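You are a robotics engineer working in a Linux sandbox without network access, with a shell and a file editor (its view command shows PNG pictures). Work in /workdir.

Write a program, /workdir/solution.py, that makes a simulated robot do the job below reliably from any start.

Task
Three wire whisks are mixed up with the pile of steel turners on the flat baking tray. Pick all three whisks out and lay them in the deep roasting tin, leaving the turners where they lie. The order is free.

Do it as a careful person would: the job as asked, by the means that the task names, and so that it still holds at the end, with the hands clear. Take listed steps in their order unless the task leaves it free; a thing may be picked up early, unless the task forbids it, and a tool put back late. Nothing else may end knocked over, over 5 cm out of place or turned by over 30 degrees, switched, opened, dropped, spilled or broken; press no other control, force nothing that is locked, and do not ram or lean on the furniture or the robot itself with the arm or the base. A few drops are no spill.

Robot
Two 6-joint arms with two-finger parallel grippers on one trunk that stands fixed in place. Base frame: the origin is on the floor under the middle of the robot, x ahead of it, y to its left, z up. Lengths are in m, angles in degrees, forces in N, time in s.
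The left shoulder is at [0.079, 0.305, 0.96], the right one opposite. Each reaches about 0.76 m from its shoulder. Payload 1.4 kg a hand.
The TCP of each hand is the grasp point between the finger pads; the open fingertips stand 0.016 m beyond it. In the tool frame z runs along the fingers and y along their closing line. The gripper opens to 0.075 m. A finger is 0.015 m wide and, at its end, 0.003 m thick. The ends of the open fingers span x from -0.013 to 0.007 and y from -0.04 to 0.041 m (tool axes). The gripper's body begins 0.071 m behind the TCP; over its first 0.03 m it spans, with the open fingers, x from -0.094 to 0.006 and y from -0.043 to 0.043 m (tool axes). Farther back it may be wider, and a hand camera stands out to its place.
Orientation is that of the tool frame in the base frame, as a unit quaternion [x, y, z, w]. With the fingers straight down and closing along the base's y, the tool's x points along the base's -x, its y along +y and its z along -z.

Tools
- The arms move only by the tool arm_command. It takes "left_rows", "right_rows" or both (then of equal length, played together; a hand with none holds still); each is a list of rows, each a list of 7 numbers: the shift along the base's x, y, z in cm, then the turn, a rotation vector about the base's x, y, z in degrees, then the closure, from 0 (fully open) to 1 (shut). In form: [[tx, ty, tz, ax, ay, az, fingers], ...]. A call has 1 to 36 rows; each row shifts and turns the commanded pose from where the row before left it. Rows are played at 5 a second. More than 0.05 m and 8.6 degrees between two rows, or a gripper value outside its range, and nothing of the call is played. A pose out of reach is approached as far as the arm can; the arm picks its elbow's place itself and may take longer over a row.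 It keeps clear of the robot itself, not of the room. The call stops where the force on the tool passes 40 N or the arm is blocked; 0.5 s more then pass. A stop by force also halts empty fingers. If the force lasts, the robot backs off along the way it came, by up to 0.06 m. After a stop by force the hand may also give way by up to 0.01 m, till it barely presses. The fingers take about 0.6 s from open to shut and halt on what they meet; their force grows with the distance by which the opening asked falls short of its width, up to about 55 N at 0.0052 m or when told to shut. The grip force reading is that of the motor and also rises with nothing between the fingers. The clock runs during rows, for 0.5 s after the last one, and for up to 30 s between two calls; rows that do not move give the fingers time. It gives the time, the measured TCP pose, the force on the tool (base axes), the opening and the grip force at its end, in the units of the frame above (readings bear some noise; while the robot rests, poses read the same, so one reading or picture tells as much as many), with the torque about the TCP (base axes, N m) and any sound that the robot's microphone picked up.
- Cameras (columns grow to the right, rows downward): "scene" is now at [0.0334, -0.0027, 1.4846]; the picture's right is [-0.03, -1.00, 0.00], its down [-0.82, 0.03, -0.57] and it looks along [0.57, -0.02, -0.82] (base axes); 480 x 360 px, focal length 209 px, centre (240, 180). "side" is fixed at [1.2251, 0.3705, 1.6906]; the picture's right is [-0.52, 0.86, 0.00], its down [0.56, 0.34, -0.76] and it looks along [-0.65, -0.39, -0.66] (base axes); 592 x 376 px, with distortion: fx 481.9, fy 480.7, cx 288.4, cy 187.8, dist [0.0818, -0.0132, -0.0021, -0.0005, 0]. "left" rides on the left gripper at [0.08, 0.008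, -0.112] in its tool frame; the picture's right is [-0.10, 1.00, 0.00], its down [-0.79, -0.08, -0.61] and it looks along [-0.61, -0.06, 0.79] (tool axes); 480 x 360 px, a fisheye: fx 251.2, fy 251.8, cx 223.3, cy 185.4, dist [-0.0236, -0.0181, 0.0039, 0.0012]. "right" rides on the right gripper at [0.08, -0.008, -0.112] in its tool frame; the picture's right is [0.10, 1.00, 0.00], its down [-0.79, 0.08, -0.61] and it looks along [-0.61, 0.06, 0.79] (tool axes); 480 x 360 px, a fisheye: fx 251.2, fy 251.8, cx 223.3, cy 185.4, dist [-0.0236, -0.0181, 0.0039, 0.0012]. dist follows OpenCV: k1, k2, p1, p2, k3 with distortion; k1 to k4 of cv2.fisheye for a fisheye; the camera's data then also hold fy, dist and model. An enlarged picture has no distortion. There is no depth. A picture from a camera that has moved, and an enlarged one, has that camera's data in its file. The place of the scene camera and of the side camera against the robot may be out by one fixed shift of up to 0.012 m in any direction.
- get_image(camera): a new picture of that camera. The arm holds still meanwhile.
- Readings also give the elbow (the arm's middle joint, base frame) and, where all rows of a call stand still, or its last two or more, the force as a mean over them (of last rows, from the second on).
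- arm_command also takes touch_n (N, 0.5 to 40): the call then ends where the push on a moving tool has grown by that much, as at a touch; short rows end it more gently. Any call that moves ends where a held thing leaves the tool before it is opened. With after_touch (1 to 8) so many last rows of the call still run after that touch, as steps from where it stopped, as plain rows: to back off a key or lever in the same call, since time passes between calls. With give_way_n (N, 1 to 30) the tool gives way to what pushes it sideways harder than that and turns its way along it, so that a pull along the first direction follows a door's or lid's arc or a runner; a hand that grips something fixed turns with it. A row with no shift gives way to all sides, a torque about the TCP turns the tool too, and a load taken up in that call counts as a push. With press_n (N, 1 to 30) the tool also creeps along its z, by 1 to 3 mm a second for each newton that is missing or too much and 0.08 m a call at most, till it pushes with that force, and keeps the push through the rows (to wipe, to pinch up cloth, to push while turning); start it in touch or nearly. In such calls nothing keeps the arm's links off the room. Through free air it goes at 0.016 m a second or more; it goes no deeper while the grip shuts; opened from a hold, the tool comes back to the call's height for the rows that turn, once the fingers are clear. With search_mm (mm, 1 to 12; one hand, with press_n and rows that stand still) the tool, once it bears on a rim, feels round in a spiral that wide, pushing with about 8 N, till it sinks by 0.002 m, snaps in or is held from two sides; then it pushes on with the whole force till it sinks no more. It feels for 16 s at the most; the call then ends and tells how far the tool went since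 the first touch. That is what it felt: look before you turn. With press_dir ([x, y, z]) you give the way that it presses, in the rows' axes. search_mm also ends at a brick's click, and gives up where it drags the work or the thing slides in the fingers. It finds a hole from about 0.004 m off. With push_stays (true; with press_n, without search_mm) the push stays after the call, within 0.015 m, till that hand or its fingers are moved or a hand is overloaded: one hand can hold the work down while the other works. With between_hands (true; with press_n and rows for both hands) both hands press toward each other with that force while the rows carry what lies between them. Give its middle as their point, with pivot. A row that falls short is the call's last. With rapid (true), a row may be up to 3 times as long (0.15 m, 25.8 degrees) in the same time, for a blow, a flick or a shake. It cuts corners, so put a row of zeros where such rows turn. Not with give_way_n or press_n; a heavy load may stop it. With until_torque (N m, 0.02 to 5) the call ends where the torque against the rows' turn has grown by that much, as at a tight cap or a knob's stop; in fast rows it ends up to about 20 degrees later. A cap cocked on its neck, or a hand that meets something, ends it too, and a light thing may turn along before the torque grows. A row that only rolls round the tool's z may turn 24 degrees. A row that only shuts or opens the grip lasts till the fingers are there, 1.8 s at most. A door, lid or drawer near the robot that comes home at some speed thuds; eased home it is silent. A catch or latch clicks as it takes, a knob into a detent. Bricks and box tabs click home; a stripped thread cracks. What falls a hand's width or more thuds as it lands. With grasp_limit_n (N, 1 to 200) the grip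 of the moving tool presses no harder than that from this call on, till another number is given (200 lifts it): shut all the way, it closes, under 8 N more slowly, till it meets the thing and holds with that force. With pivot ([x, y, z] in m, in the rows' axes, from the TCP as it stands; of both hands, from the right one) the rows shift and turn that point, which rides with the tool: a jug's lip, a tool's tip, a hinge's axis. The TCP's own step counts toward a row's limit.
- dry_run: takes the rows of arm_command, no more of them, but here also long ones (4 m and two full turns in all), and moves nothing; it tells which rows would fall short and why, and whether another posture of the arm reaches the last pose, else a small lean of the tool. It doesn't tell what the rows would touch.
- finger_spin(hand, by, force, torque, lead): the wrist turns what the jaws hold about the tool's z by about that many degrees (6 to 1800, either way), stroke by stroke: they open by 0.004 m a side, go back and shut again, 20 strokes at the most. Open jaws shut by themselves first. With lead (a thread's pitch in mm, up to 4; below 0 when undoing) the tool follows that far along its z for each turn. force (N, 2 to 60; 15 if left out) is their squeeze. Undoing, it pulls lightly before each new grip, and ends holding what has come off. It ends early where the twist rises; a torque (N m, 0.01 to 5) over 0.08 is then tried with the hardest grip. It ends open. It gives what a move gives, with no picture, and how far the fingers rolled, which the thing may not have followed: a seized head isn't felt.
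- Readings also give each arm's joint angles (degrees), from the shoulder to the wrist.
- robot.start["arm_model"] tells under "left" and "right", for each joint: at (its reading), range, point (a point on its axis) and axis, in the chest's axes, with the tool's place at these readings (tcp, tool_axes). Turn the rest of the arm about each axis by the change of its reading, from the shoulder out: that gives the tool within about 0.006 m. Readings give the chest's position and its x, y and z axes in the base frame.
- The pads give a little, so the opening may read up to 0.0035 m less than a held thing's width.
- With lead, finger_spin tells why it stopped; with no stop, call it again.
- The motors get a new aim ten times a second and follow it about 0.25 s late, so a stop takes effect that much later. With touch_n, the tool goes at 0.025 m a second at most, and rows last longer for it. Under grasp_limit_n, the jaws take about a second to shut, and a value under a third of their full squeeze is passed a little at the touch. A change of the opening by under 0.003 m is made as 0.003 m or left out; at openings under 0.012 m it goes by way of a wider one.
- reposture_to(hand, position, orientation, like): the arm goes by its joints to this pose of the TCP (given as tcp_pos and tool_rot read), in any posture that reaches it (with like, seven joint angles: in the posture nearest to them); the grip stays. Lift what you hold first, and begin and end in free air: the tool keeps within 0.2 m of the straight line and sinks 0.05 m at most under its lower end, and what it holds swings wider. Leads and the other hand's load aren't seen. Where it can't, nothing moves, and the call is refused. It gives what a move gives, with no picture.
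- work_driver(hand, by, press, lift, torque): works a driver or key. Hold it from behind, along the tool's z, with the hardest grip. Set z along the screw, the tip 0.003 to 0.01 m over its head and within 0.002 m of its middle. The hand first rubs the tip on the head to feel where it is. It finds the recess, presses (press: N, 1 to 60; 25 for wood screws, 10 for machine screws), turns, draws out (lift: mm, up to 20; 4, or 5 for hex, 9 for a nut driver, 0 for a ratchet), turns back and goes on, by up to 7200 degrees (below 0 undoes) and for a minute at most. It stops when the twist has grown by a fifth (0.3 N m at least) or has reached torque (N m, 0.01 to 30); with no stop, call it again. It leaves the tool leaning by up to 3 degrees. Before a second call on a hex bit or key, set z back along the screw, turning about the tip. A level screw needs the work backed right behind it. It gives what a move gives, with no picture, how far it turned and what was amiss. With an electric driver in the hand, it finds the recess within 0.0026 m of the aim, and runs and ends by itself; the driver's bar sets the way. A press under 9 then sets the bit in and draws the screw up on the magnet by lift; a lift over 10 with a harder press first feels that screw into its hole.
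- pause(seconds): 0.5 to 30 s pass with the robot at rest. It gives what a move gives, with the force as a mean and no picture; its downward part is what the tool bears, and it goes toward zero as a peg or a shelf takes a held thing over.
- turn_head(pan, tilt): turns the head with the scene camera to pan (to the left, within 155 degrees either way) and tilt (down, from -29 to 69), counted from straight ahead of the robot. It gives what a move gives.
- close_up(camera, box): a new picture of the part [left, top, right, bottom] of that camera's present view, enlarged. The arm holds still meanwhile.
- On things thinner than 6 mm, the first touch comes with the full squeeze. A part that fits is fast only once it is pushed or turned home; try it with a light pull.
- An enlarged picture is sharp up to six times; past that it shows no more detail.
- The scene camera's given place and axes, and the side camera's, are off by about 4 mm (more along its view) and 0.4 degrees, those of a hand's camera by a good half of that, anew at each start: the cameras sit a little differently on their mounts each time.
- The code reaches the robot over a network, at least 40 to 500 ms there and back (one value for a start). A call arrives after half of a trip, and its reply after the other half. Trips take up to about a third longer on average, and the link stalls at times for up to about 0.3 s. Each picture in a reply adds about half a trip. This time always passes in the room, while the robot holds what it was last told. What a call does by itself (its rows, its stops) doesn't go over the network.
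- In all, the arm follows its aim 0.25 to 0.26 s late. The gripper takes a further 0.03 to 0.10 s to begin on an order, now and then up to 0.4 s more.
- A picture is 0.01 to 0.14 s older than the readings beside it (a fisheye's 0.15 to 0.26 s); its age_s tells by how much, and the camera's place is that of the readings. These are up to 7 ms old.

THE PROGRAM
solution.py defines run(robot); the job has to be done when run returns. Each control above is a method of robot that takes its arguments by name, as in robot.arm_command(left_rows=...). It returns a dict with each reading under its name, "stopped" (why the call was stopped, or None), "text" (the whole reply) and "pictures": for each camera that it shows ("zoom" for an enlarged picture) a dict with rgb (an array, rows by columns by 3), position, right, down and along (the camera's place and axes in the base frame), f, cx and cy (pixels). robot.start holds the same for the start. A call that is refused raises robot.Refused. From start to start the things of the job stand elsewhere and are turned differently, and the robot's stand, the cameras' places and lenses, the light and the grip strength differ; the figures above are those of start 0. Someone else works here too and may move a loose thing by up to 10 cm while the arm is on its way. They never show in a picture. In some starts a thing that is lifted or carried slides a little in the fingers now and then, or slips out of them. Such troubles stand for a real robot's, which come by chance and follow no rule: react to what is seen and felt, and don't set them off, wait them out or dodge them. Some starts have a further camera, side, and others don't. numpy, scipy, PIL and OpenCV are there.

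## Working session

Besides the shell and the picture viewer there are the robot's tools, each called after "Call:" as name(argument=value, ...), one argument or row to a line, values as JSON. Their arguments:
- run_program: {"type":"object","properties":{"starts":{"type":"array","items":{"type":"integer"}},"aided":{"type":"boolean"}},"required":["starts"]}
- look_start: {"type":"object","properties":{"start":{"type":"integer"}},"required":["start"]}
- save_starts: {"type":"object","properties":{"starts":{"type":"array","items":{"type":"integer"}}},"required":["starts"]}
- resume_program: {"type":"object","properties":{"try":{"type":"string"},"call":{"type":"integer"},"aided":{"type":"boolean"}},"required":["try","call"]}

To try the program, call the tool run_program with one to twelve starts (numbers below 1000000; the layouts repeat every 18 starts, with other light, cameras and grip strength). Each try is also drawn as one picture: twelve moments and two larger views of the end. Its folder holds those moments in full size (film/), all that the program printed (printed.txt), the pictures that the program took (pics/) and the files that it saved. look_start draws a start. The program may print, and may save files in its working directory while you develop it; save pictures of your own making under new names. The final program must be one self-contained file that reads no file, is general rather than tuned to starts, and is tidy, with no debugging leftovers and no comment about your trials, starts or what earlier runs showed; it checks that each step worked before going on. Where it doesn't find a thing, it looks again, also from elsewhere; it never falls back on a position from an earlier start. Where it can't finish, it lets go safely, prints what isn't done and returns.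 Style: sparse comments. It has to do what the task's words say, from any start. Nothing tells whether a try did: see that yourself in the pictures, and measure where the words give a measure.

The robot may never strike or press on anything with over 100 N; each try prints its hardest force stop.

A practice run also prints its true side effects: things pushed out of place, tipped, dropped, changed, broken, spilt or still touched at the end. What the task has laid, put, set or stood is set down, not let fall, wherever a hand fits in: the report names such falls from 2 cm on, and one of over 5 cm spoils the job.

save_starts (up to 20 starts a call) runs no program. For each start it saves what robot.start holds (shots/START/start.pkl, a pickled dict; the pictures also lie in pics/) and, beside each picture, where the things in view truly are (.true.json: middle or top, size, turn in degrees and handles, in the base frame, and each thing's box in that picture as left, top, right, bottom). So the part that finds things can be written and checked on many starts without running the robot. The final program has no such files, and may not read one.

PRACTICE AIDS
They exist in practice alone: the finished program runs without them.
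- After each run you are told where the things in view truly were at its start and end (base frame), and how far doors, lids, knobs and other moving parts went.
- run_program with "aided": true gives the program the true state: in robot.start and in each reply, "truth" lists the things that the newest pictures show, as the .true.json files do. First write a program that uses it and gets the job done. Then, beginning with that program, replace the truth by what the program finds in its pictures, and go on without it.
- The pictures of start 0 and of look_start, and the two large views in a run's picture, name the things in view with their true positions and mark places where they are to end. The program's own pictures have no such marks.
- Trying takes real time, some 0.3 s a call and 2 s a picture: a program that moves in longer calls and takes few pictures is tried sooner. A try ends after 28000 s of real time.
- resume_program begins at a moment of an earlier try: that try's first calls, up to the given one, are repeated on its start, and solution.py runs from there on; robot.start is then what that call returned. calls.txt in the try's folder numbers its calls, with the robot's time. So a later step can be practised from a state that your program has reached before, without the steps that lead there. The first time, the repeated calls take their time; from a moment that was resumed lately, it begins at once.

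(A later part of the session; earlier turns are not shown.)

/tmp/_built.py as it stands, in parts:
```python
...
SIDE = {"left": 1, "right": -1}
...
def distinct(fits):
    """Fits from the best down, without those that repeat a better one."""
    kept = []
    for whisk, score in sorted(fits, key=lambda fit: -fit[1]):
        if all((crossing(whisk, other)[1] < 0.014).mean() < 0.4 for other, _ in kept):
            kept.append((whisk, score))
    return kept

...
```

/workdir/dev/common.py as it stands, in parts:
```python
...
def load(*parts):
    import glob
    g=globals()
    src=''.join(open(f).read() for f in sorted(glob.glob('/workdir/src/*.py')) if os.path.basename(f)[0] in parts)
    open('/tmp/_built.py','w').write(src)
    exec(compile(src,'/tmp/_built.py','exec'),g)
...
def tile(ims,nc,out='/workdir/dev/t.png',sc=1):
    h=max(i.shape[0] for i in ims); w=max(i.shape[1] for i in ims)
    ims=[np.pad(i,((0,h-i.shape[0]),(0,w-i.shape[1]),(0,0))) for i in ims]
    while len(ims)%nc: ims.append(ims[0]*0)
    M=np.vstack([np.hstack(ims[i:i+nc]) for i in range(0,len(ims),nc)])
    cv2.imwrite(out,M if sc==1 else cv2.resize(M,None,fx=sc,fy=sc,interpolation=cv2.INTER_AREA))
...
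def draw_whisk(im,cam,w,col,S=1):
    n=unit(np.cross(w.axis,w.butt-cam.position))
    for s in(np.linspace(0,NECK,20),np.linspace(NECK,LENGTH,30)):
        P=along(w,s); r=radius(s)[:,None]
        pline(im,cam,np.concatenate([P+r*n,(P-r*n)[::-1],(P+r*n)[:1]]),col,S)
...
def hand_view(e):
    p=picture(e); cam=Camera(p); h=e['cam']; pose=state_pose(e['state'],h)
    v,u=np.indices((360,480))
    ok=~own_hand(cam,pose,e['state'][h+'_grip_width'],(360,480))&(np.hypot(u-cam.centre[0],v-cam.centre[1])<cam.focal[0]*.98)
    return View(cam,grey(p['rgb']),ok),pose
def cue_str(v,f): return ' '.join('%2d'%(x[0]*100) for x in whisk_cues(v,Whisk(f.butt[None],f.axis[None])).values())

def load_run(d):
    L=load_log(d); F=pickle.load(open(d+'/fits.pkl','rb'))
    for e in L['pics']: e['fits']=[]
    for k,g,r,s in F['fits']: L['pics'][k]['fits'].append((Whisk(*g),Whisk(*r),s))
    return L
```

```bash
cd /workdir && cat > dev/t8.py <<'E'
exec(open('/workdir/dev/common.py').read()); load('a','b','c')
L=pickle.load(open('runs/'+sys.argv[1]+'/log.pkl','rb'))
a,b=int(sys.argv[2]),int(sys.argv[3])
for n,name,kw,st,T in L['moves']:
    if a<=n<=b:
        hs=[h for h in SIDE if h+'_rows' in kw]
        print(n,name,'t%.1f'%st['t'],[(h,len(kw[h+'_rows']),np.round(np.sum(kw[h+'_rows'],0)[:3],1).tolist(),st[h+'_tcp_pos'],st[h+'_wrist_force'],st[h+'_grip_width'],st[h+'_joint angles']) for h in hs])
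        if len(sys.argv)>4: print(st['text'][:1500]); print([k for k in st if 'reach' in k])
E
python3 dev/t8.py 008_start0 165 172; python3 dev/t8.py 008_start0 169 169 x; python3 dev/t8.py 008_start0 196 204; python3 dev/t8.py 008_start0 255 268
```

```text
165 arm_command t408.2 [('left', 6, [0.0, 0.0, -8.2], [0.4725, 0.3399, 0.9136], [3.2, -0.3, -0.2], 0.0186, [-1.7, 24.2, 0.0, 90.2, 56.9, 84.5, -90.9])]
166 arm_command t409.6 [('left', 3, [0.3, 0.1, -2.9], [0.4751, 0.3395, 0.896], [5.6, 0.0, 6.2], 0.0186, [-1.6, 24.2, 0.0, 94.6, 51.0, 84.6, -91.0])]
167 arm_command t410.7 [('left', 2, [-0.0, 0.2, -1.1], [0.4795, 0.3428, 0.8948], [2.2, -0.7, 9.0], 0.0183, [-1.8, 24.0, 0.0, 95.4, 48.8, 85.0, -90.9])]
168 arm_command t411.8 [('left', 2, [-0.4, -0.2, -1.0], [0.4796, 0.3419, 0.8942], [-1.2, 1.1, 10.6], 0.0183, [-1.7, 24.0, 0.0, 95.6, 48.6, 85.0, -90.9])]
169 arm_command t413.3 [('left', 3, [0.0, 0.0, 0.0], [0.4804, 0.3421, 0.8965], [0.5, 0.3, 1.7], 0.0425, [-1.7, 23.8, 0.0, 95.4, 48.7, 85.1, -91.0])]
170 arm_command t415.2 [('left', 6, [-1.7, 0.6, 7.8], [0.4528, 0.3473, 0.9357], [-0.1, -1.1, -3.3], 0.0425, [-2.5, 17.2, 0.0, 95.1, 56.9, 85.2, -91.7])]
171 arm_command t422.8 [('left', 34, [-35.0, 25.7, 12.0], [0.107, 0.6074, 1.0623], [0.2, 2.0, 0.9], 0.0425, [-81.8, -7.3, 0.0, 94.9, 62.4, 88.6, -1.8])]
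172 turn_head t423.9 []
169 arm_command t413.3 [('left', 3, [0.0, 0.0, 0.0], [0.4804, 0.3421, 0.8965], [0.5, 0.3, 1.7], 0.0425, [-1.7, 23.8, 0.0, 95.4, 48.7, 85.1, -91.0])]
t: 413.3
left_tcp_pos: [0.4804, 0.3421, 0.8965]
left_tool_rot: [0.701, 0.704, 0.047, 0.103]
left_wrist_force: [0.5, 0.3, 1.7]
left_mean force: [1.77, -0.05, 1.17]
left_wrist_torque: [0.01, 0.03, -0.02]
left_grip_width: 0.0425
left_grip_force: 0.0
left_joint angles: [-1.7, 23.8, 0.0, 95.4, 48.7, 85.1, -91.0]
left_elbow: [0.1869, 0.304, 1.2019]
left hand out of reach, approached as far as the arm can: row 1 (row 1: the arm can't take that pose from this posture; short by 0.0 m and 4.0 degrees)
right_tcp_pos: [0.1193, -0.6075, 1.0907]
right_tool_rot: [0.626, 0.741, -0.15, 0.191]
right_wrist_force: [1.1, -1.9, 1.4]
right_mean force: [1.01, -2.32, 2.23]
right_wrist_torque: [0.03, -0.05, -0.04]
right_grip_width: 0.0601
right_grip_force: 0.0
right_joint angles: [-79.5, -2.9, 0.0, 83.4, 71.3, 89.4, 0.9]
right_elbow: [0.061, -0.3071, 1.2241]
left joints allow a turn about the tool's z of: [20.0, -220.0]
chest position: [0.0001, 0.0001, 0.96]
chest axes: [[1.0, 0.0, 0.0], [0.0, 1.0, 0.0], [0.0, 0.0, 1.0]]
head pan, tilt: [0.0, 51.9]
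stops so far: 2, the hardest at 40 N
['left hand out of reach, approached as far as the arm can']
196 arm_command t481.7 [('left', 36, [0.5, 33.8, 1.0], [0.4651, 0.3407, 0.9593], [-0.1, -1.1, -3.0], 0.0174, [-1.7, 21.8, 0.0, 83.1, 66.8, 84.8, -90.9])]
197 arm_command t483.6 [('left', 6, [-0.0, 0.0, -8.2], [0.4702, 0.3389, 0.8969], [-0.5, -1.3, 3.4], 0.0158, [-2.0, 22.3, 0.0, 97.1, 49.4, 83.5, -91.1])]
198 arm_command t484.6 [('left', 2, [0.5, 0.2, -1.3], [0.4717, 0.3388, 0.8918], [-8.6, -1.4, 7.1], 0.0158, [-1.8, 23.7, 0.0, 96.2, 49.8, 83.9, -90.9])]
199 arm_command t485.5 [('left', 1, [0.3, 0.2, -0.7], [0.4751, 0.3401, 0.8908], [-7.7, -1.6, 10.5], 0.0158, [-1.5, 25.0, 0.0, 94.5, 50.8, 84.8, -90.8])]
200 arm_command t486.4 [('left', 1, [-0.0, 0.1, -0.6], [0.4755, 0.3405, 0.8904], [-3.4, -2.5, 16.2], 0.0158, [-1.4, 25.0, 0.0, 94.7, 50.4, 85.3, -90.7])]
201 arm_command t488.7 [('left', 3, [0.0, 0.0, 0.0], [0.4717, 0.3382, 0.8926], [0.9, -0.1, 0.2], 0.0418, [-1.2, 24.7, 0.0, 94.5, 51.8, 85.0, -90.7])]
202 arm_command t490.6 [('left', 6, [-1.2, 0.4, 7.9], [0.4613, 0.3492, 0.9306], [-0.3, -1.5, -1.9], 0.0418, [-2.1, 22.5, 0.0, 88.7, 61.5, 86.6, -91.2])]
203 arm_command t498.2 [('left', 34, [-35.7, 25.4, 12.5], [0.1062, 0.6058, 1.0627], [0.7, 0.0, -0.6], 0.0418, [-81.7, -7.5, 0.0, 94.9, 62.7, 88.9, -2.0])]
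204 turn_head t499.4 []
255 arm_command t612.0 [('left', 22, [-2.3, -26.0, -0.3], [0.4933, -0.0772, 0.9847], [-4.8, 5.1, -3.7], 0.0195, [40.4, 39.0, 0.0, 59.5, 50.6, 73.7, -107.0])]
261 arm_command t616.9 [('left', 7, [1.7, -4.4, -8.2], [0.5142, -0.123, 0.9119], [-8.9, 8.0, -1.2], 0.0195, [42.8, 50.9, 0.0, 56.2, 39.9, 75.1, -105.8])]
262 arm_command t618.4 [('left', 4, [0.9, -1.8, -3.1], [0.5301, -0.1438, 0.8994], [-6.3, 6.9, 2.2], 0.0195, [43.6, 57.6, 0.0, 48.1, 39.0, 76.5, -105.1])]
263 arm_command t619.5 [('left', 2, [-0.7, 0.3, -1.8], [0.5299, -0.1447, 0.8984], [-3.2, 4.0, 6.1], 0.0195, [43.6, 58.5, 0.0, 46.2, 40.5, 76.5, -105.2])]
264 arm_command t620.6 [('left', 2, [-0.7, 0.4, -0.0], [0.5295, -0.1447, 0.8985], [-6.5, 6.9, 2.6], 0.0195, [43.6, 59.3, 0.0, 44.4, 42.1, 76.4, -105.4])]
265 arm_command t622.1 [('left', 3, [0.0, 0.0, 0.0], [0.5316, -0.1502, 0.9048], [-2.1, 2.1, 4.4], 0.0412, [43.8, 59.6, 0.0, 43.3, 41.7, 76.2, -105.6])]
266 arm_command t624.0 [('left', 6, [-1.1, 3.8, 6.9], [0.5008, -0.1025, 0.9228], [5.5, -6.2, -0.1], 0.0415, [42.0, 49.7, 0.0, 53.0, 50.2, 74.4, -107.2])]
267 arm_command t632.0 [('left', 36, [-27.1, 71.1, 15.0], [0.2319, 0.6136, 1.0768], [3.3, 3.9, 3.4], 0.0415, [-60.0, 3.1, 0.0, 81.6, 65.1, 88.2, -17.4])]
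268 arm_command t635.1 [('left', 12, [-11.7, -0.7, 1.3], [0.1124, 0.6065, 1.0892], [1.0, 0.1, 0.3], 0.0415, [-79.9, -5.5, 0.0, 86.8, 68.4, 90.7, -0.3])]
```

```bash
cd /workdir && cat runs/008_start4/events.txt | cut -c1-200 | grep -v -E "hand_over RAISED|set_down RAISED|centre " | head -120; grep -l "out of reach" runs/*/calls.txt
```

```text
t6 c12 survey tin [ 0.699 -0.135  3.015] tray [0.523 0.237 0.002] (0.396 0.230 0.895 y-85 t5) (0.593 0.226 0.895 y-86 t5) (0.502 0.209 0.895 y-90 t5) [2.28, 2.18, 2.14, 1.4, 1.25] TRUE (0.591 0.225 0.
t6 c12 choose ('left', 0.0, '(0.396 0.230 0.895 y-85 t5)', 's0.093', 'ax', [-1.0, 0.0, 0.0], 'roll5')
t24 c14 lying left (0.399 0.232 0.895 y-81 t5) d7 [1.66, 1.57, 1.3, 1.19] TRUE (0.393 0.226 0.896 y-86)
t31 c17 reach left [ 1. -1.  0.] lag [ 2. -1.  5.] F [0.4, 0.8, 1.4]
t32 c18 grip left 0 0.0198 F [0.7, 0.6, 1.5]
t42 c20 routed left w 0.0198 believed (0.520 0.023 0.983 y16 t-2)
t49 c22 find_offered RAISED the whisk is not seen in the other hand [np.float64(1.25), np.float64(1.25), np.float64(1.24)]
t49 c22 FAILED transfer None
t66 c25 routed left w 0.0198 believed (0.393 0.237 0.999 y-90 t5)
t71 c29 reach left [ 2.  1. 12.] lag [ 6.  4. 30.] F [-4.2, 0.7, 16.2]
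t72 c30 set_opening RAISED the move stopped: stopped in row 1 (left hand): the force on the tool passed its limit at 40 N (the readings are from after the stop); the commanded pose is now the measured
t72 c30 FAILED put_away stopped in row 1 (left hand): the force on the tool passed its limit at 40 N (the readings are from after the stop); the commanded pose is now the measured one
t82 c32 recovered
t82 c42 survey tin [ 0.699 -0.135  3.015] tray [0.524 0.237 0.002] (0.591 0.229 0.895 y-86 t5) (0.501 0.210 0.895 y-91 t5) (0.399 0.241 0.895 y-95 t4) [2.32, 2.22, 2.19, 1.4, 1.26] TRUE (0.591 0.225 0
t82 c42 choose ('left', 0.0, '(0.399 0.241 0.895 y-95 t4)', 's0.093', 'ax', [-1.0, 0.0, 0.0], 'roll5')
t104 c44 lying left (0.400 0.232 0.895 y-90 t5) d16 [1.72, 1.54, 1.53, 1.39] TRUE (0.394 0.233 0.902 y-94)
t111 c47 reach left [-1. -1. -1.] lag [ 1. -0.  3.] F [-0.7, 1.0, 2.3]
t112 c48 grip left 0 0.0189 F [1.0, 0.9, 2.7]
t122 c50 routed left w 0.0189 believed (0.520 0.025 0.980 y16 t-2)
t129 c52 find_offered RAISED the whisk is not seen in the other hand [np.float64(1.27), np.float64(1.27), np.float64(1.26)]
t129 c52 FAILED transfer None
t146 c55 routed left w 0.0189 believed (0.393 0.238 0.996 y-90 t5)
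t149 c57 reach left [0. 0. 3.] lag [-1.  1.  4.] F [-1.3, 0.2, 4.1]
t151 c58 grip left 0.042 0.0418 F [-0.3, -0.1, 1.3]
t151 c58 set down left cost0.1 (0.394 0.237 0.896 y-90 t5)
t161 c60 recovered
t161 c70 survey tin [ 0.699 -0.135  3.014] tray [0.525 0.235 0.002] (0.593 0.227 0.895 y-86 t5) (0.501 0.210 0.895 y-91 t5) (0.396 0.245 0.898 y-94 t3) [2.29, 2.21, 2.19, 1.34, 1.25] TRUE (0.591 0.225
t161 c70 choose ('left', 0.0, '(0.396 0.245 0.898 y-94 t3)', 's0.093', 'ax', [-1.0, 0.0, 0.0], 'roll5')
t183 c72 lying left (0.398 0.240 0.898 y-89 t3) d10 [1.71, 1.46, 1.29, 1.2] TRUE (0.392 0.239 0.901 y-93)
t190 c75 reach left [-1.  0. -1.] lag [1. 1. 2.] F [0.3, 0.8, 1.8]
t191 c76 grip left 0 0.0195 F [0.3, 1.5, 2.4]
t201 c78 routed left w 0.0195 believed (0.521 0.026 0.979 y16 t-2)
t208 c80 find_offered RAISED the whisk is not seen in the other hand [np.float64(1.23), np.float64(1.23), np.float64(1.22)]
t208 c80 FAILED transfer None
t225 c83 routed left w 0.0195 believed (0.393 0.236 0.996 y-90 t5)
t231 c87 reach left [3. 2. 7.] lag [ 9.  8. 22.] F [0.3, 1.0, 13.2]
t232 c88 grip left 0.042 0.0415 F [-2.7, 0.8, 5.4]
t232 c88 set down left cost0.1 (0.395 0.236 0.896 y-90 t5)
t242 c90 recovered
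t242 c100 survey tin [ 0.699 -0.135  3.015] tray [0.523 0.235 0.001] (0.592 0.228 0.895 y-87 t5) (0.500 0.208 0.895 y-92 t5) (0.398 0.241 0.898 y-92 t3) [2.34, 2.19, 2.17, 1.4, 1.26] TRUE (0.591 0.225
t242 c100 choose ('left', 0.0, '(0.398 0.241 0.898 y-92 t3)', 's0.093', 'ax', [-1.0, 0.0, 0.0], 'roll5')
t260 c102 lying left (0.400 0.234 0.895 y-88 t5) d14 [1.51, 1.49, 1.37, 1.19] TRUE (0.394 0.236 0.902 y-92)
t266 c105 reach left [ 2. -2. -1.] lag [2. 2. 2.] F [0.0, 0.6, 0.3]
t268 c106 grip left 0 0.0186 F [-1.4, 0.2, 1.7]
t278 c108 routed left w 0.0186 believed (0.520 0.026 0.979 y16 t-2)
t285 c110 find_offered RAISED the whisk is not seen in the other hand [np.float64(1.27), np.float64(1.27), np.float64(1.26)]
t285 c110 FAILED transfer None
t301 c113 routed left w 0.0186 believed (0.392 0.237 0.996 y-90 t5)
t305 c115 reach left [-0.  1.  2.] lag [-0.  3.  3.] F [0.2, 0.0, 1.8]
t307 c116 grip left 0.042 0.0415 F [1.7, 0.4, 1.8]
t307 c116 set down left cost0.1 (0.393 0.235 0.896 y-90 t5)
t316 c118 recovered
t316 c128 survey tin [ 0.699 -0.135  3.016] tray [0.522 0.234 0.   ] (0.592 0.228 0.895 y-87 t5) (0.500 0.210 0.895 y-92 t4) (0.395 0.244 0.898 y-94 t3) [2.33, 2.19, 2.17, 1.38, 1.26] TRUE (0.591 0.22
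t316 c128 choose ('left', 0.0, '(0.395 0.244 0.898 y-94 t3)', 's0.093', 'ax', [-1.0, 0.0, 0.0], 'roll5')
t339 c130 lying left (0.396 0.237 0.895 y-89 t5) d14 [1.68, 1.48, 1.38, 1.19] TRUE (0.391 0.239 0.901 y-93)
t346 c133 reach left [ 1. -0.  0.] lag [3. 3. 2.] F [0.1, -0.4, 1.7]
t348 c134 grip left 0 0.0189 F [1.4, -0.5, 1.9]
t357 c136 routed left w 0.0189 believed (0.520 0.027 0.980 y16 t-2)
t364 c138 find_offered RAISED the whisk is not seen in the other hand [np.float64(1.28), np.float64(1.28), np.float64(1.27)]
t364 c138 FAILED transfer None
t381 c141 routed left w 0.0189 believed (0.392 0.237 0.997 y-90 t5)
t384 c143 reach left [-1.  1.  3.] lag [-1.  3.  4.] F [0.0, 0.3, 4.2]
t386 c144 grip left 0.042 0.0418 F [-0.6, -0.1, 2.5]
t386 c144 set down left cost0.1 (0.392 0.235 0.896 y-90 t5)
t396 c146 recovered
t396 c156 survey tin [ 0.699 -0.135  3.014] tray [0.523 0.237 0.002] (0.592 0.228 0.895 y-87 t5) (0.499 0.210 0.895 y-92 t5) (0.394 0.245 0.898 y-94 t3) [2.34, 2.2, 2.19, 1.33, 1.25] TRUE (0.591 0.225
t396 c156 choose ('left', 0.0, '(0.394 0.245 0.898 y-94 t3)', 's0.093', 'ax', [-1.0, 0.0, 0.0], 'roll5')
t418 c158 lying left (0.396 0.237 0.895 y-90 t5) d14 [1.68, 1.48, 1.37, 1.2] TRUE (0.390 0.238 0.901 y-93)
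t425 c161 reach left [ 2. -0.  0.] lag [4. 2. 3.] F [-0.8, 0.0, 2.1]
t426 c162 grip left 0 0.0189 F [0.8, 0.0, 2.3]
t436 c164 routed left w 0.0189 believed (0.521 0.026 0.980 y16 t-2)
t443 c166 find_offered RAISED the whisk is not seen in the other hand [np.float64(1.32), np.float64(1.32), np.float64(1.31)]
t443 c166 FAILED transfer None
t460 c169 routed left w 0.0189 believed (0.394 0.237 0.997 y-89 t5)
t463 c171 reach left [1. 1. 3.] lag [2. 2. 6.] F [0.5, 0.0, 4.9]
t465 c172 grip left 0.042 0.0418 F [0.3, 0.1, 1.8]
t465 c172 set down left cost0.1 (0.393 0.237 0.896 y-90 t5)
t474 c174 recovered
t474 c184 survey tin [ 0.699 -0.135  3.015] tray [0.523 0.237 0.001] (0.592 0.228 0.895 y-87 t5) (0.499 0.210 0.895 y-92 t5) (0.396 0.244 0.898 y-94 t3) [2.36, 2.22, 2.19, 1.33, 1.25] TRUE (0.591 0.22
t474 c184 choose ('left', 0.0, '(0.396 0.244 0.898 y-94 t3)', 's0.093', 'ax', [-1.0, 0.0, 0.0], 'roll5')
t492 c186 lying left (0.398 0.236 0.895 y-89 t5) d14 [1.64, 1.52, 1.36, 1.21] TRUE (0.392 0.239 0.901 y-93)
t498 c189 reach left [ 2. -3. -0.] lag [3. 1. 3.] F [-0.5, 0.9, 1.3]
t500 c190 grip left 0 0.0186 F [1.2, 0.1, 2.5]
t510 c192 routed left w 0.0186 believed (0.522 0.026 0.980 y16 t-2)
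t517 c194 find_offered RAISED the whisk is not seen in the other hand [np.float64(1.18), np.float64(1.18), np.float64(1.17)]
t517 c194 FAILED transfer None
t533 c197 routed left w 0.0186 believed (0.393 0.238 0.997 y-90 t5)
t537 c199 reach left [1. 1. 3.] lag [2. 2. 4.] F [1.8, -0.7, 3.9]
t538 c200 grip left 0.042 0.0415 F [0.3, 0.6, 2.3]
t538 c200 set down left cost0.1 (0.393 0.237 0.896 y-90 t5)
t548 c202 recovered
t548 c212 survey tin [ 0.699 -0.135  3.014] tray [0.523 0.237 0.001] (0.591 0.228 0.895 y-86 t5) (0.499 0.209 0.895 y-92 t5) (0.397 0.250 0.898 y-94 t3) [2.31, 2.2, 2.18, 1.32, 1.27] TRUE (0.591 0.225
t548 c212 choose ('left', 0.0, '(0.397 0.250 0.898 y-94 t3)', 's0.093', 'ax', [-1.0, 0.0, 0.0], 'roll5')
t571 c214 lying left (0.399 0.246 0.898 y-90 t3) d9 [1.68, 1.48, 1.38, 1.2] TRUE (0.393 0.243 0.901 y-93)
t578 c217 reach left [-1. -1. -0.] lag [2. 1. 3.] F [0.7, 0.0, 2.0]
t580 c218 grip left 0 0.0195 F [-1.5, 1.4, -0.1]
t590 c220 routed left w 0.0195 believed (0.521 0.026 0.978 y16 t-2)
t597 c222 find_offered RAISED the whisk is not seen in the other hand [np.float64(1.29), np.float64(1.29), np.float64(1.28)]
t597 c222 FAILED transfer None
t614 c225 routed left w 0.0195 believed (0.393 0.238 0.997 y-90 t5)
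t619 c229 reach left [3. 3. 7.] lag [10. 11. 21.] F [-0.8, -0.2, 11.7]
t621 c230 grip left 0.042 0.0415 F [1.9, -0.2, 6.4]
t621 c230 set down left cost0.1 (0.393 0.237 0.896 y-90 t5)
t631 c232 recovered
t631 c242 survey tin [ 0.699 -0.135  3.013] tray [ 0.524  0.235 -0.   ] (0.591 0.228 0.895 y-86 t5) (0.498 0.210 0.895 y-93 t4) (0.397 0.245 0.898 y-92 t3) [2.36, 2.2, 2.18, 1.39, 1.26] TRUE (0.592 0.
t631 c242 choose ('left', 0.0, '(0.397 0.245 0.898 y-92 t3)', 's0.093', 'ax', [-1.0, 0.0, 0.0], 'roll5')
t651 c244 lying left (0.399 0.235 0.895 y-87 t4) d16 [1.65, 1.56, 1.35, 1.2] TRUE (0.393 0.238 0.902 y-91)
t658 c247 reach left [ 1. -1. -1.] lag [3. 3. 2.] F [2.5, -1.4, 1.7]
t659 c248 grip left 0 0.0186 F [-0.2, 0.4, 1.5]
t669 c250 routed left w 0.0186 believed (0.523 0.025 0.982 y16 t-1)
t676 c252 find_offered RAISED the whisk is not seen in the other hand [np.float64(1.28), np.float64(1.28), np.float64(1.27)]
t676 c252 FAILED transfer None
t693 c255 routed left w 0.0186 believed (0.395 0.237 0.997 y-90 t5)
t696 c257 reach left [1. 2. 2.] lag [1. 3. 3.] F [-2.7, 0.2, 0.7]
t698 c258 grip left 0.042 0.0415 F [1.0, 1.4, 1.3]
t698 c258 set down left cost0.1 (0.394 0.236 0.896 y-90 t5)
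t708 c260 recovered
t708 c270 survey tin [ 0.699 -0.135  3.015] tray [0.524 0.237 0.   ] (0.592 0.228 0.895 y-87 t5) (0.497 0.210 0.895 y-93 t4) (0.397 0.249 0.898 y-94 t3) [2.36, 2.2, 2.18, 1.4, 1.26] TRUE (0.592 0.225 
t708 c270 choose ('left', 0.0, '(0.397 0.249 0.898 y-94 t3)', 's0.093', 'ax', [-1.0, 0.0, 0.0], 'roll5')
t733 c272 lying left (0.400 0.244 0.898 y-90 t3) d9 [1.71, 1.52, 1.4, 1.2] TRUE (0.394 0.242 0.901 y-93)
```

```bash
cd /workdir && cat > dev/t9.py <<'E'
exec(open('/workdir/dev/common.py').read()); load('a','b','c')
L=load_run('runs/'+sys.argv[1]); ims=[]
for n in map(int,sys.argv[2:]):
    for i,e in enumerate(L['pics']):
        if e['n']==n and e['cam'] in SIDE:
            v,pose=hand_view(e); im=(255*(cv2.imread(e['file'])/255)**.75).astype(np.uint8); im=cv2.resize(im,None,fx=1.6,fy=1.6,interpolation=cv2.INTER_CUBIC)
            if e['fits']:
                draw_whisk(im,v.camera,e['fits'][0][0],(0,0,255),1.6)
                draw_whisk(im,v.camera,e['fits'][0][1],(255,255,0),1.6)
                f,s=distinct([(r,s) for g,r,s in e['fits']])[0]; draw_whisk(im,v.camera,f,(0,255,0),1.6)
                print(n,'%.2f'%s,cue_str(v,f))
            ims.append(im)
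tile(ims,2)
E
python3 dev/t9.py 008_start0 280 322 336 248
```

```text
280 1.47 75 49 19 57  6 48 19 39  0 46 11
322 1.37 87 59 28 41 18 53 28  7  6 23 13
336 1.41 73 41 22 66 51 53 27  1 14 30 15
248 1.82 80 49 13 65 26 51 13 40  0 58 40
```

View /workdir/dev/t.png

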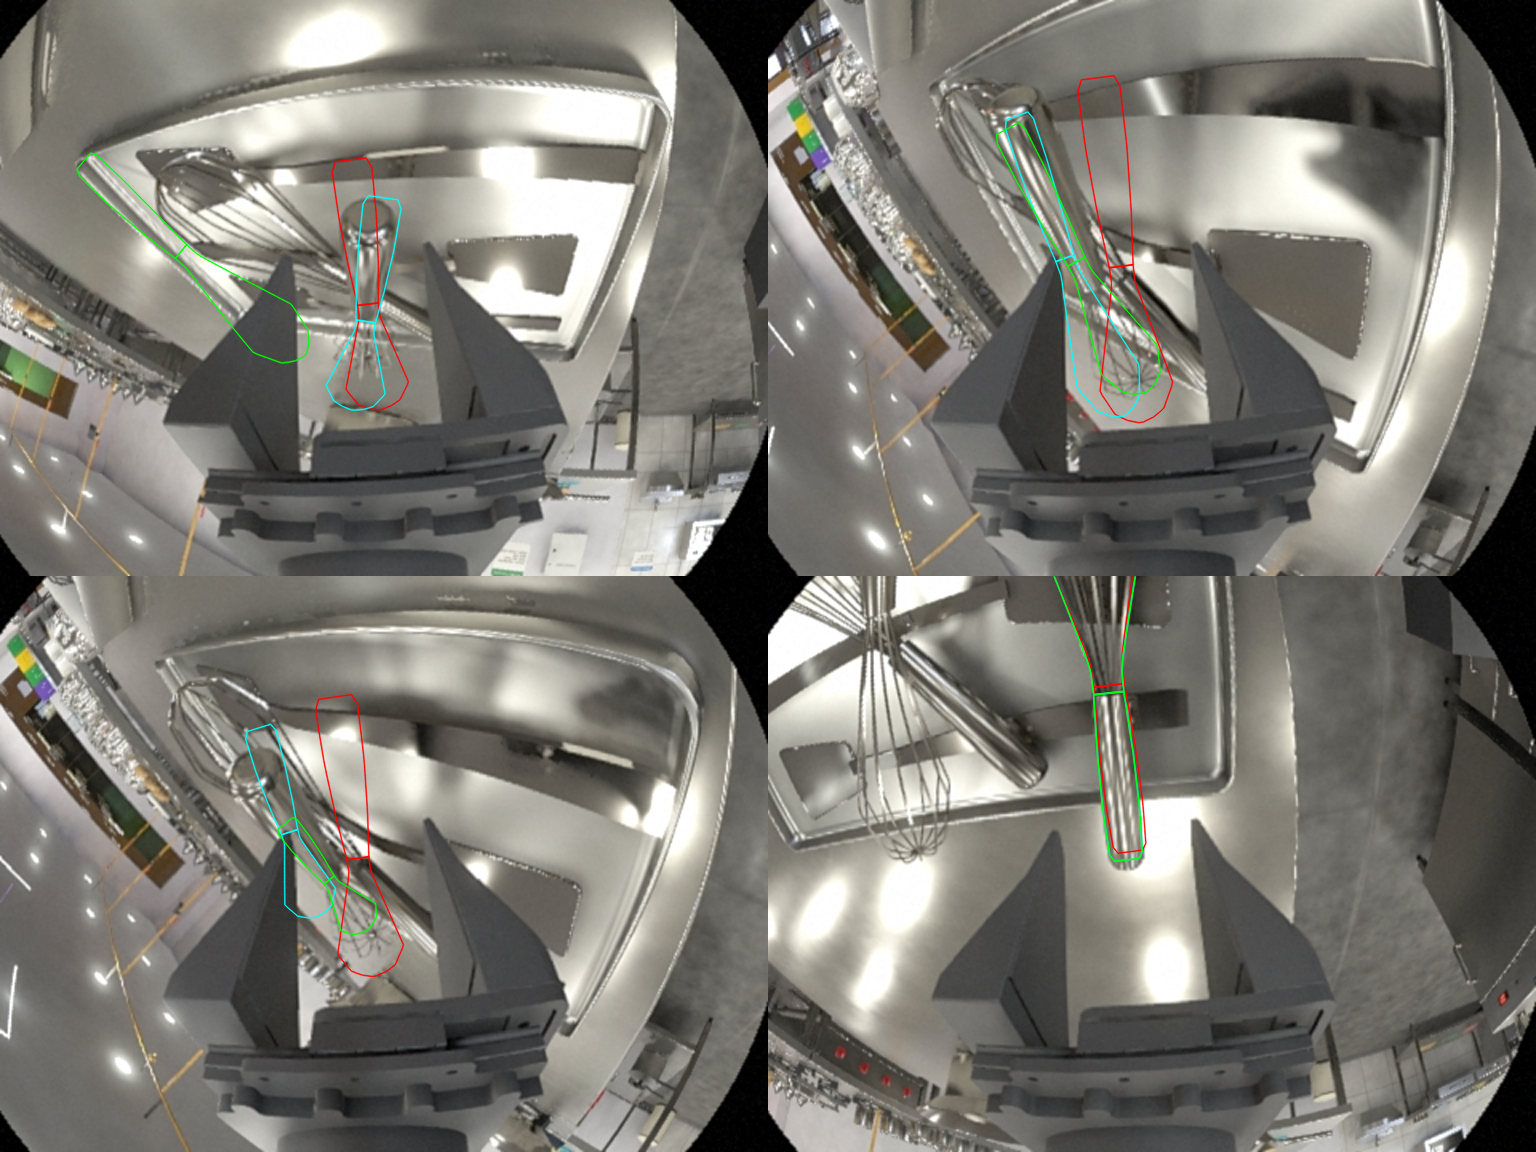

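```bash
cd /workdir && cp solution.py dev/solution_008.py && cat > solution.py <<'E'
def run(robot):
    def show(tag,r): print(tag,r['left_tcp_pos'],r['left_tool_rot'],r['stopped'],[(k,v) for k,v in r.items() if 'reach' in k])
    show('up',robot.arm_command(left_rows=[[0,0,3,0,0,0,0]]*4))
    show('out',robot.arm_command(left_rows=[[4,0,0,0,0,0,0]]*12))
    show('rest',robot.arm_command(left_rows=[[0,0,0,0,0,0,0]]*2))
    show('back',robot.arm_command(left_rows=[[-4,0,0,0,0,0,0]]*8))
    show('roll',robot.arm_command(left_rows=[[0,0,0,0,0,8,0]]*20))
    show('unroll',robot.arm_command(left_rows=[[0,0,0,0,0,-8,0]]*20))
    r=robot.reposture_to(hand='left',position=[0.3,0.4,1.02],orientation=[0,1,0,0]); show('rep',r)
    show('down',robot.arm_command(left_rows=[[0,0,-1,0,0,0,0]]*2))
E
```

```text
(no output)
```

Call:
run_program(
  starts=[0],
  aided=true,
)

```text
start 0: the program ran to its end; ended at 16 s after 8 calls; force stops 0; side effects: none; picture: runs/009_start0/film.png
truly, at the start (base frame, m): whisk middle [0.591, 0.277, 0.895], turned -87.0 degrees; sheet top [0.632, -0.172, 0.864], turned -148.0 degrees; whisk middle [0.499, 0.27, 0.9], turned -90.0 degrees; whisk middle [0.394, 0.278, 0.896], turned -86.0 degrees; turner middle [0.505, 0.278, 0.87], turned -180.0 degrees; turner middle [0.505, 0.368, 0.87], turned 0.0 degrees; baking tray middle [0.515, 0.279, 0.87], turned 0.0 degrees; turner middle [0.505, 0.188, 0.87], turned 0.0 degrees; roasting tin middle [0.632, -0.172, 0.885], turned -148.0 degrees
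truly, at the end (base frame, m): whisk middle [0.591, 0.277, 0.895], turned -87.0 degrees; sheet top [0.632, -0.172, 0.864], turned -148.0 degrees; whisk middle [0.496, 0.255, 0.9], turned -90.0 degrees; whisk middle [0.394, 0.278, 0.896], turned -86.0 degrees; turner middle [0.505, 0.278, 0.87], turned -180.0 degrees; turner middle [0.505, 0.368, 0.87], turned 0.0 degrees; baking tray middle [0.515, 0.279, 0.87], turned 0.0 degrees; turner middle [0.505, 0.188, 0.87], turned 0.0 degrees; roasting tin middle [0.632, -0.172, 0.885], turned -148.0 degrees
up [0.2932, 0.376, 1.0001] [0.004, 1.0, -0.003, -0.003] None []
out [0.4096, 0.3796, 1.0049] [0.004, 1.0, 0.002, 0.021] None [('left hand out of reach, approached as far as the arm can', 'row 3 (row 3: joint 4 at its end (1 is at the shoulder); short by 0.01 m and 0.0 degrees)')]
rest [0.4098, 0.3796, 1.0049] [0.004, 1.0, 0.002, 0.021] None []
back [0.1349, 0.3785, 1.0039] [0.005, 1.0, 0.003, 0.004] None [('left hand out of reach, approached as far as the arm can', 'row 7 (row 7: joint 4 at its end (1 is at the shoulder); short by 0.009 m and 0.0 degrees)')]
roll [0.1355, 0.3792, 1.0029] [0.763, -0.646, -0.005, -0.008] None [('left hand out of reach, approached as far as the arm can', 'row 13 (row 13: joint 4 at its end (1 is at the shoulder); short by 0.002 m and 4.0 degrees)')]
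unroll [0.1363, 0.3791, 0.9999] [0.139, 0.99, 0.003, 0.01] None [('left hand out of reach, approached as far as the arm can', 'row 15 (row 15: joint 4 at its end (1 is at the shoulder); short by 0.002 m and 4.0 degrees)')]
rep [0.2985, 0.4005, 1.02] [-0.001, 1.0, 0.0, 0.002] None []
down [0.3004, 0.4004, 1.0019] [0.0, 1.0, 0.0, 0.002] None []
```

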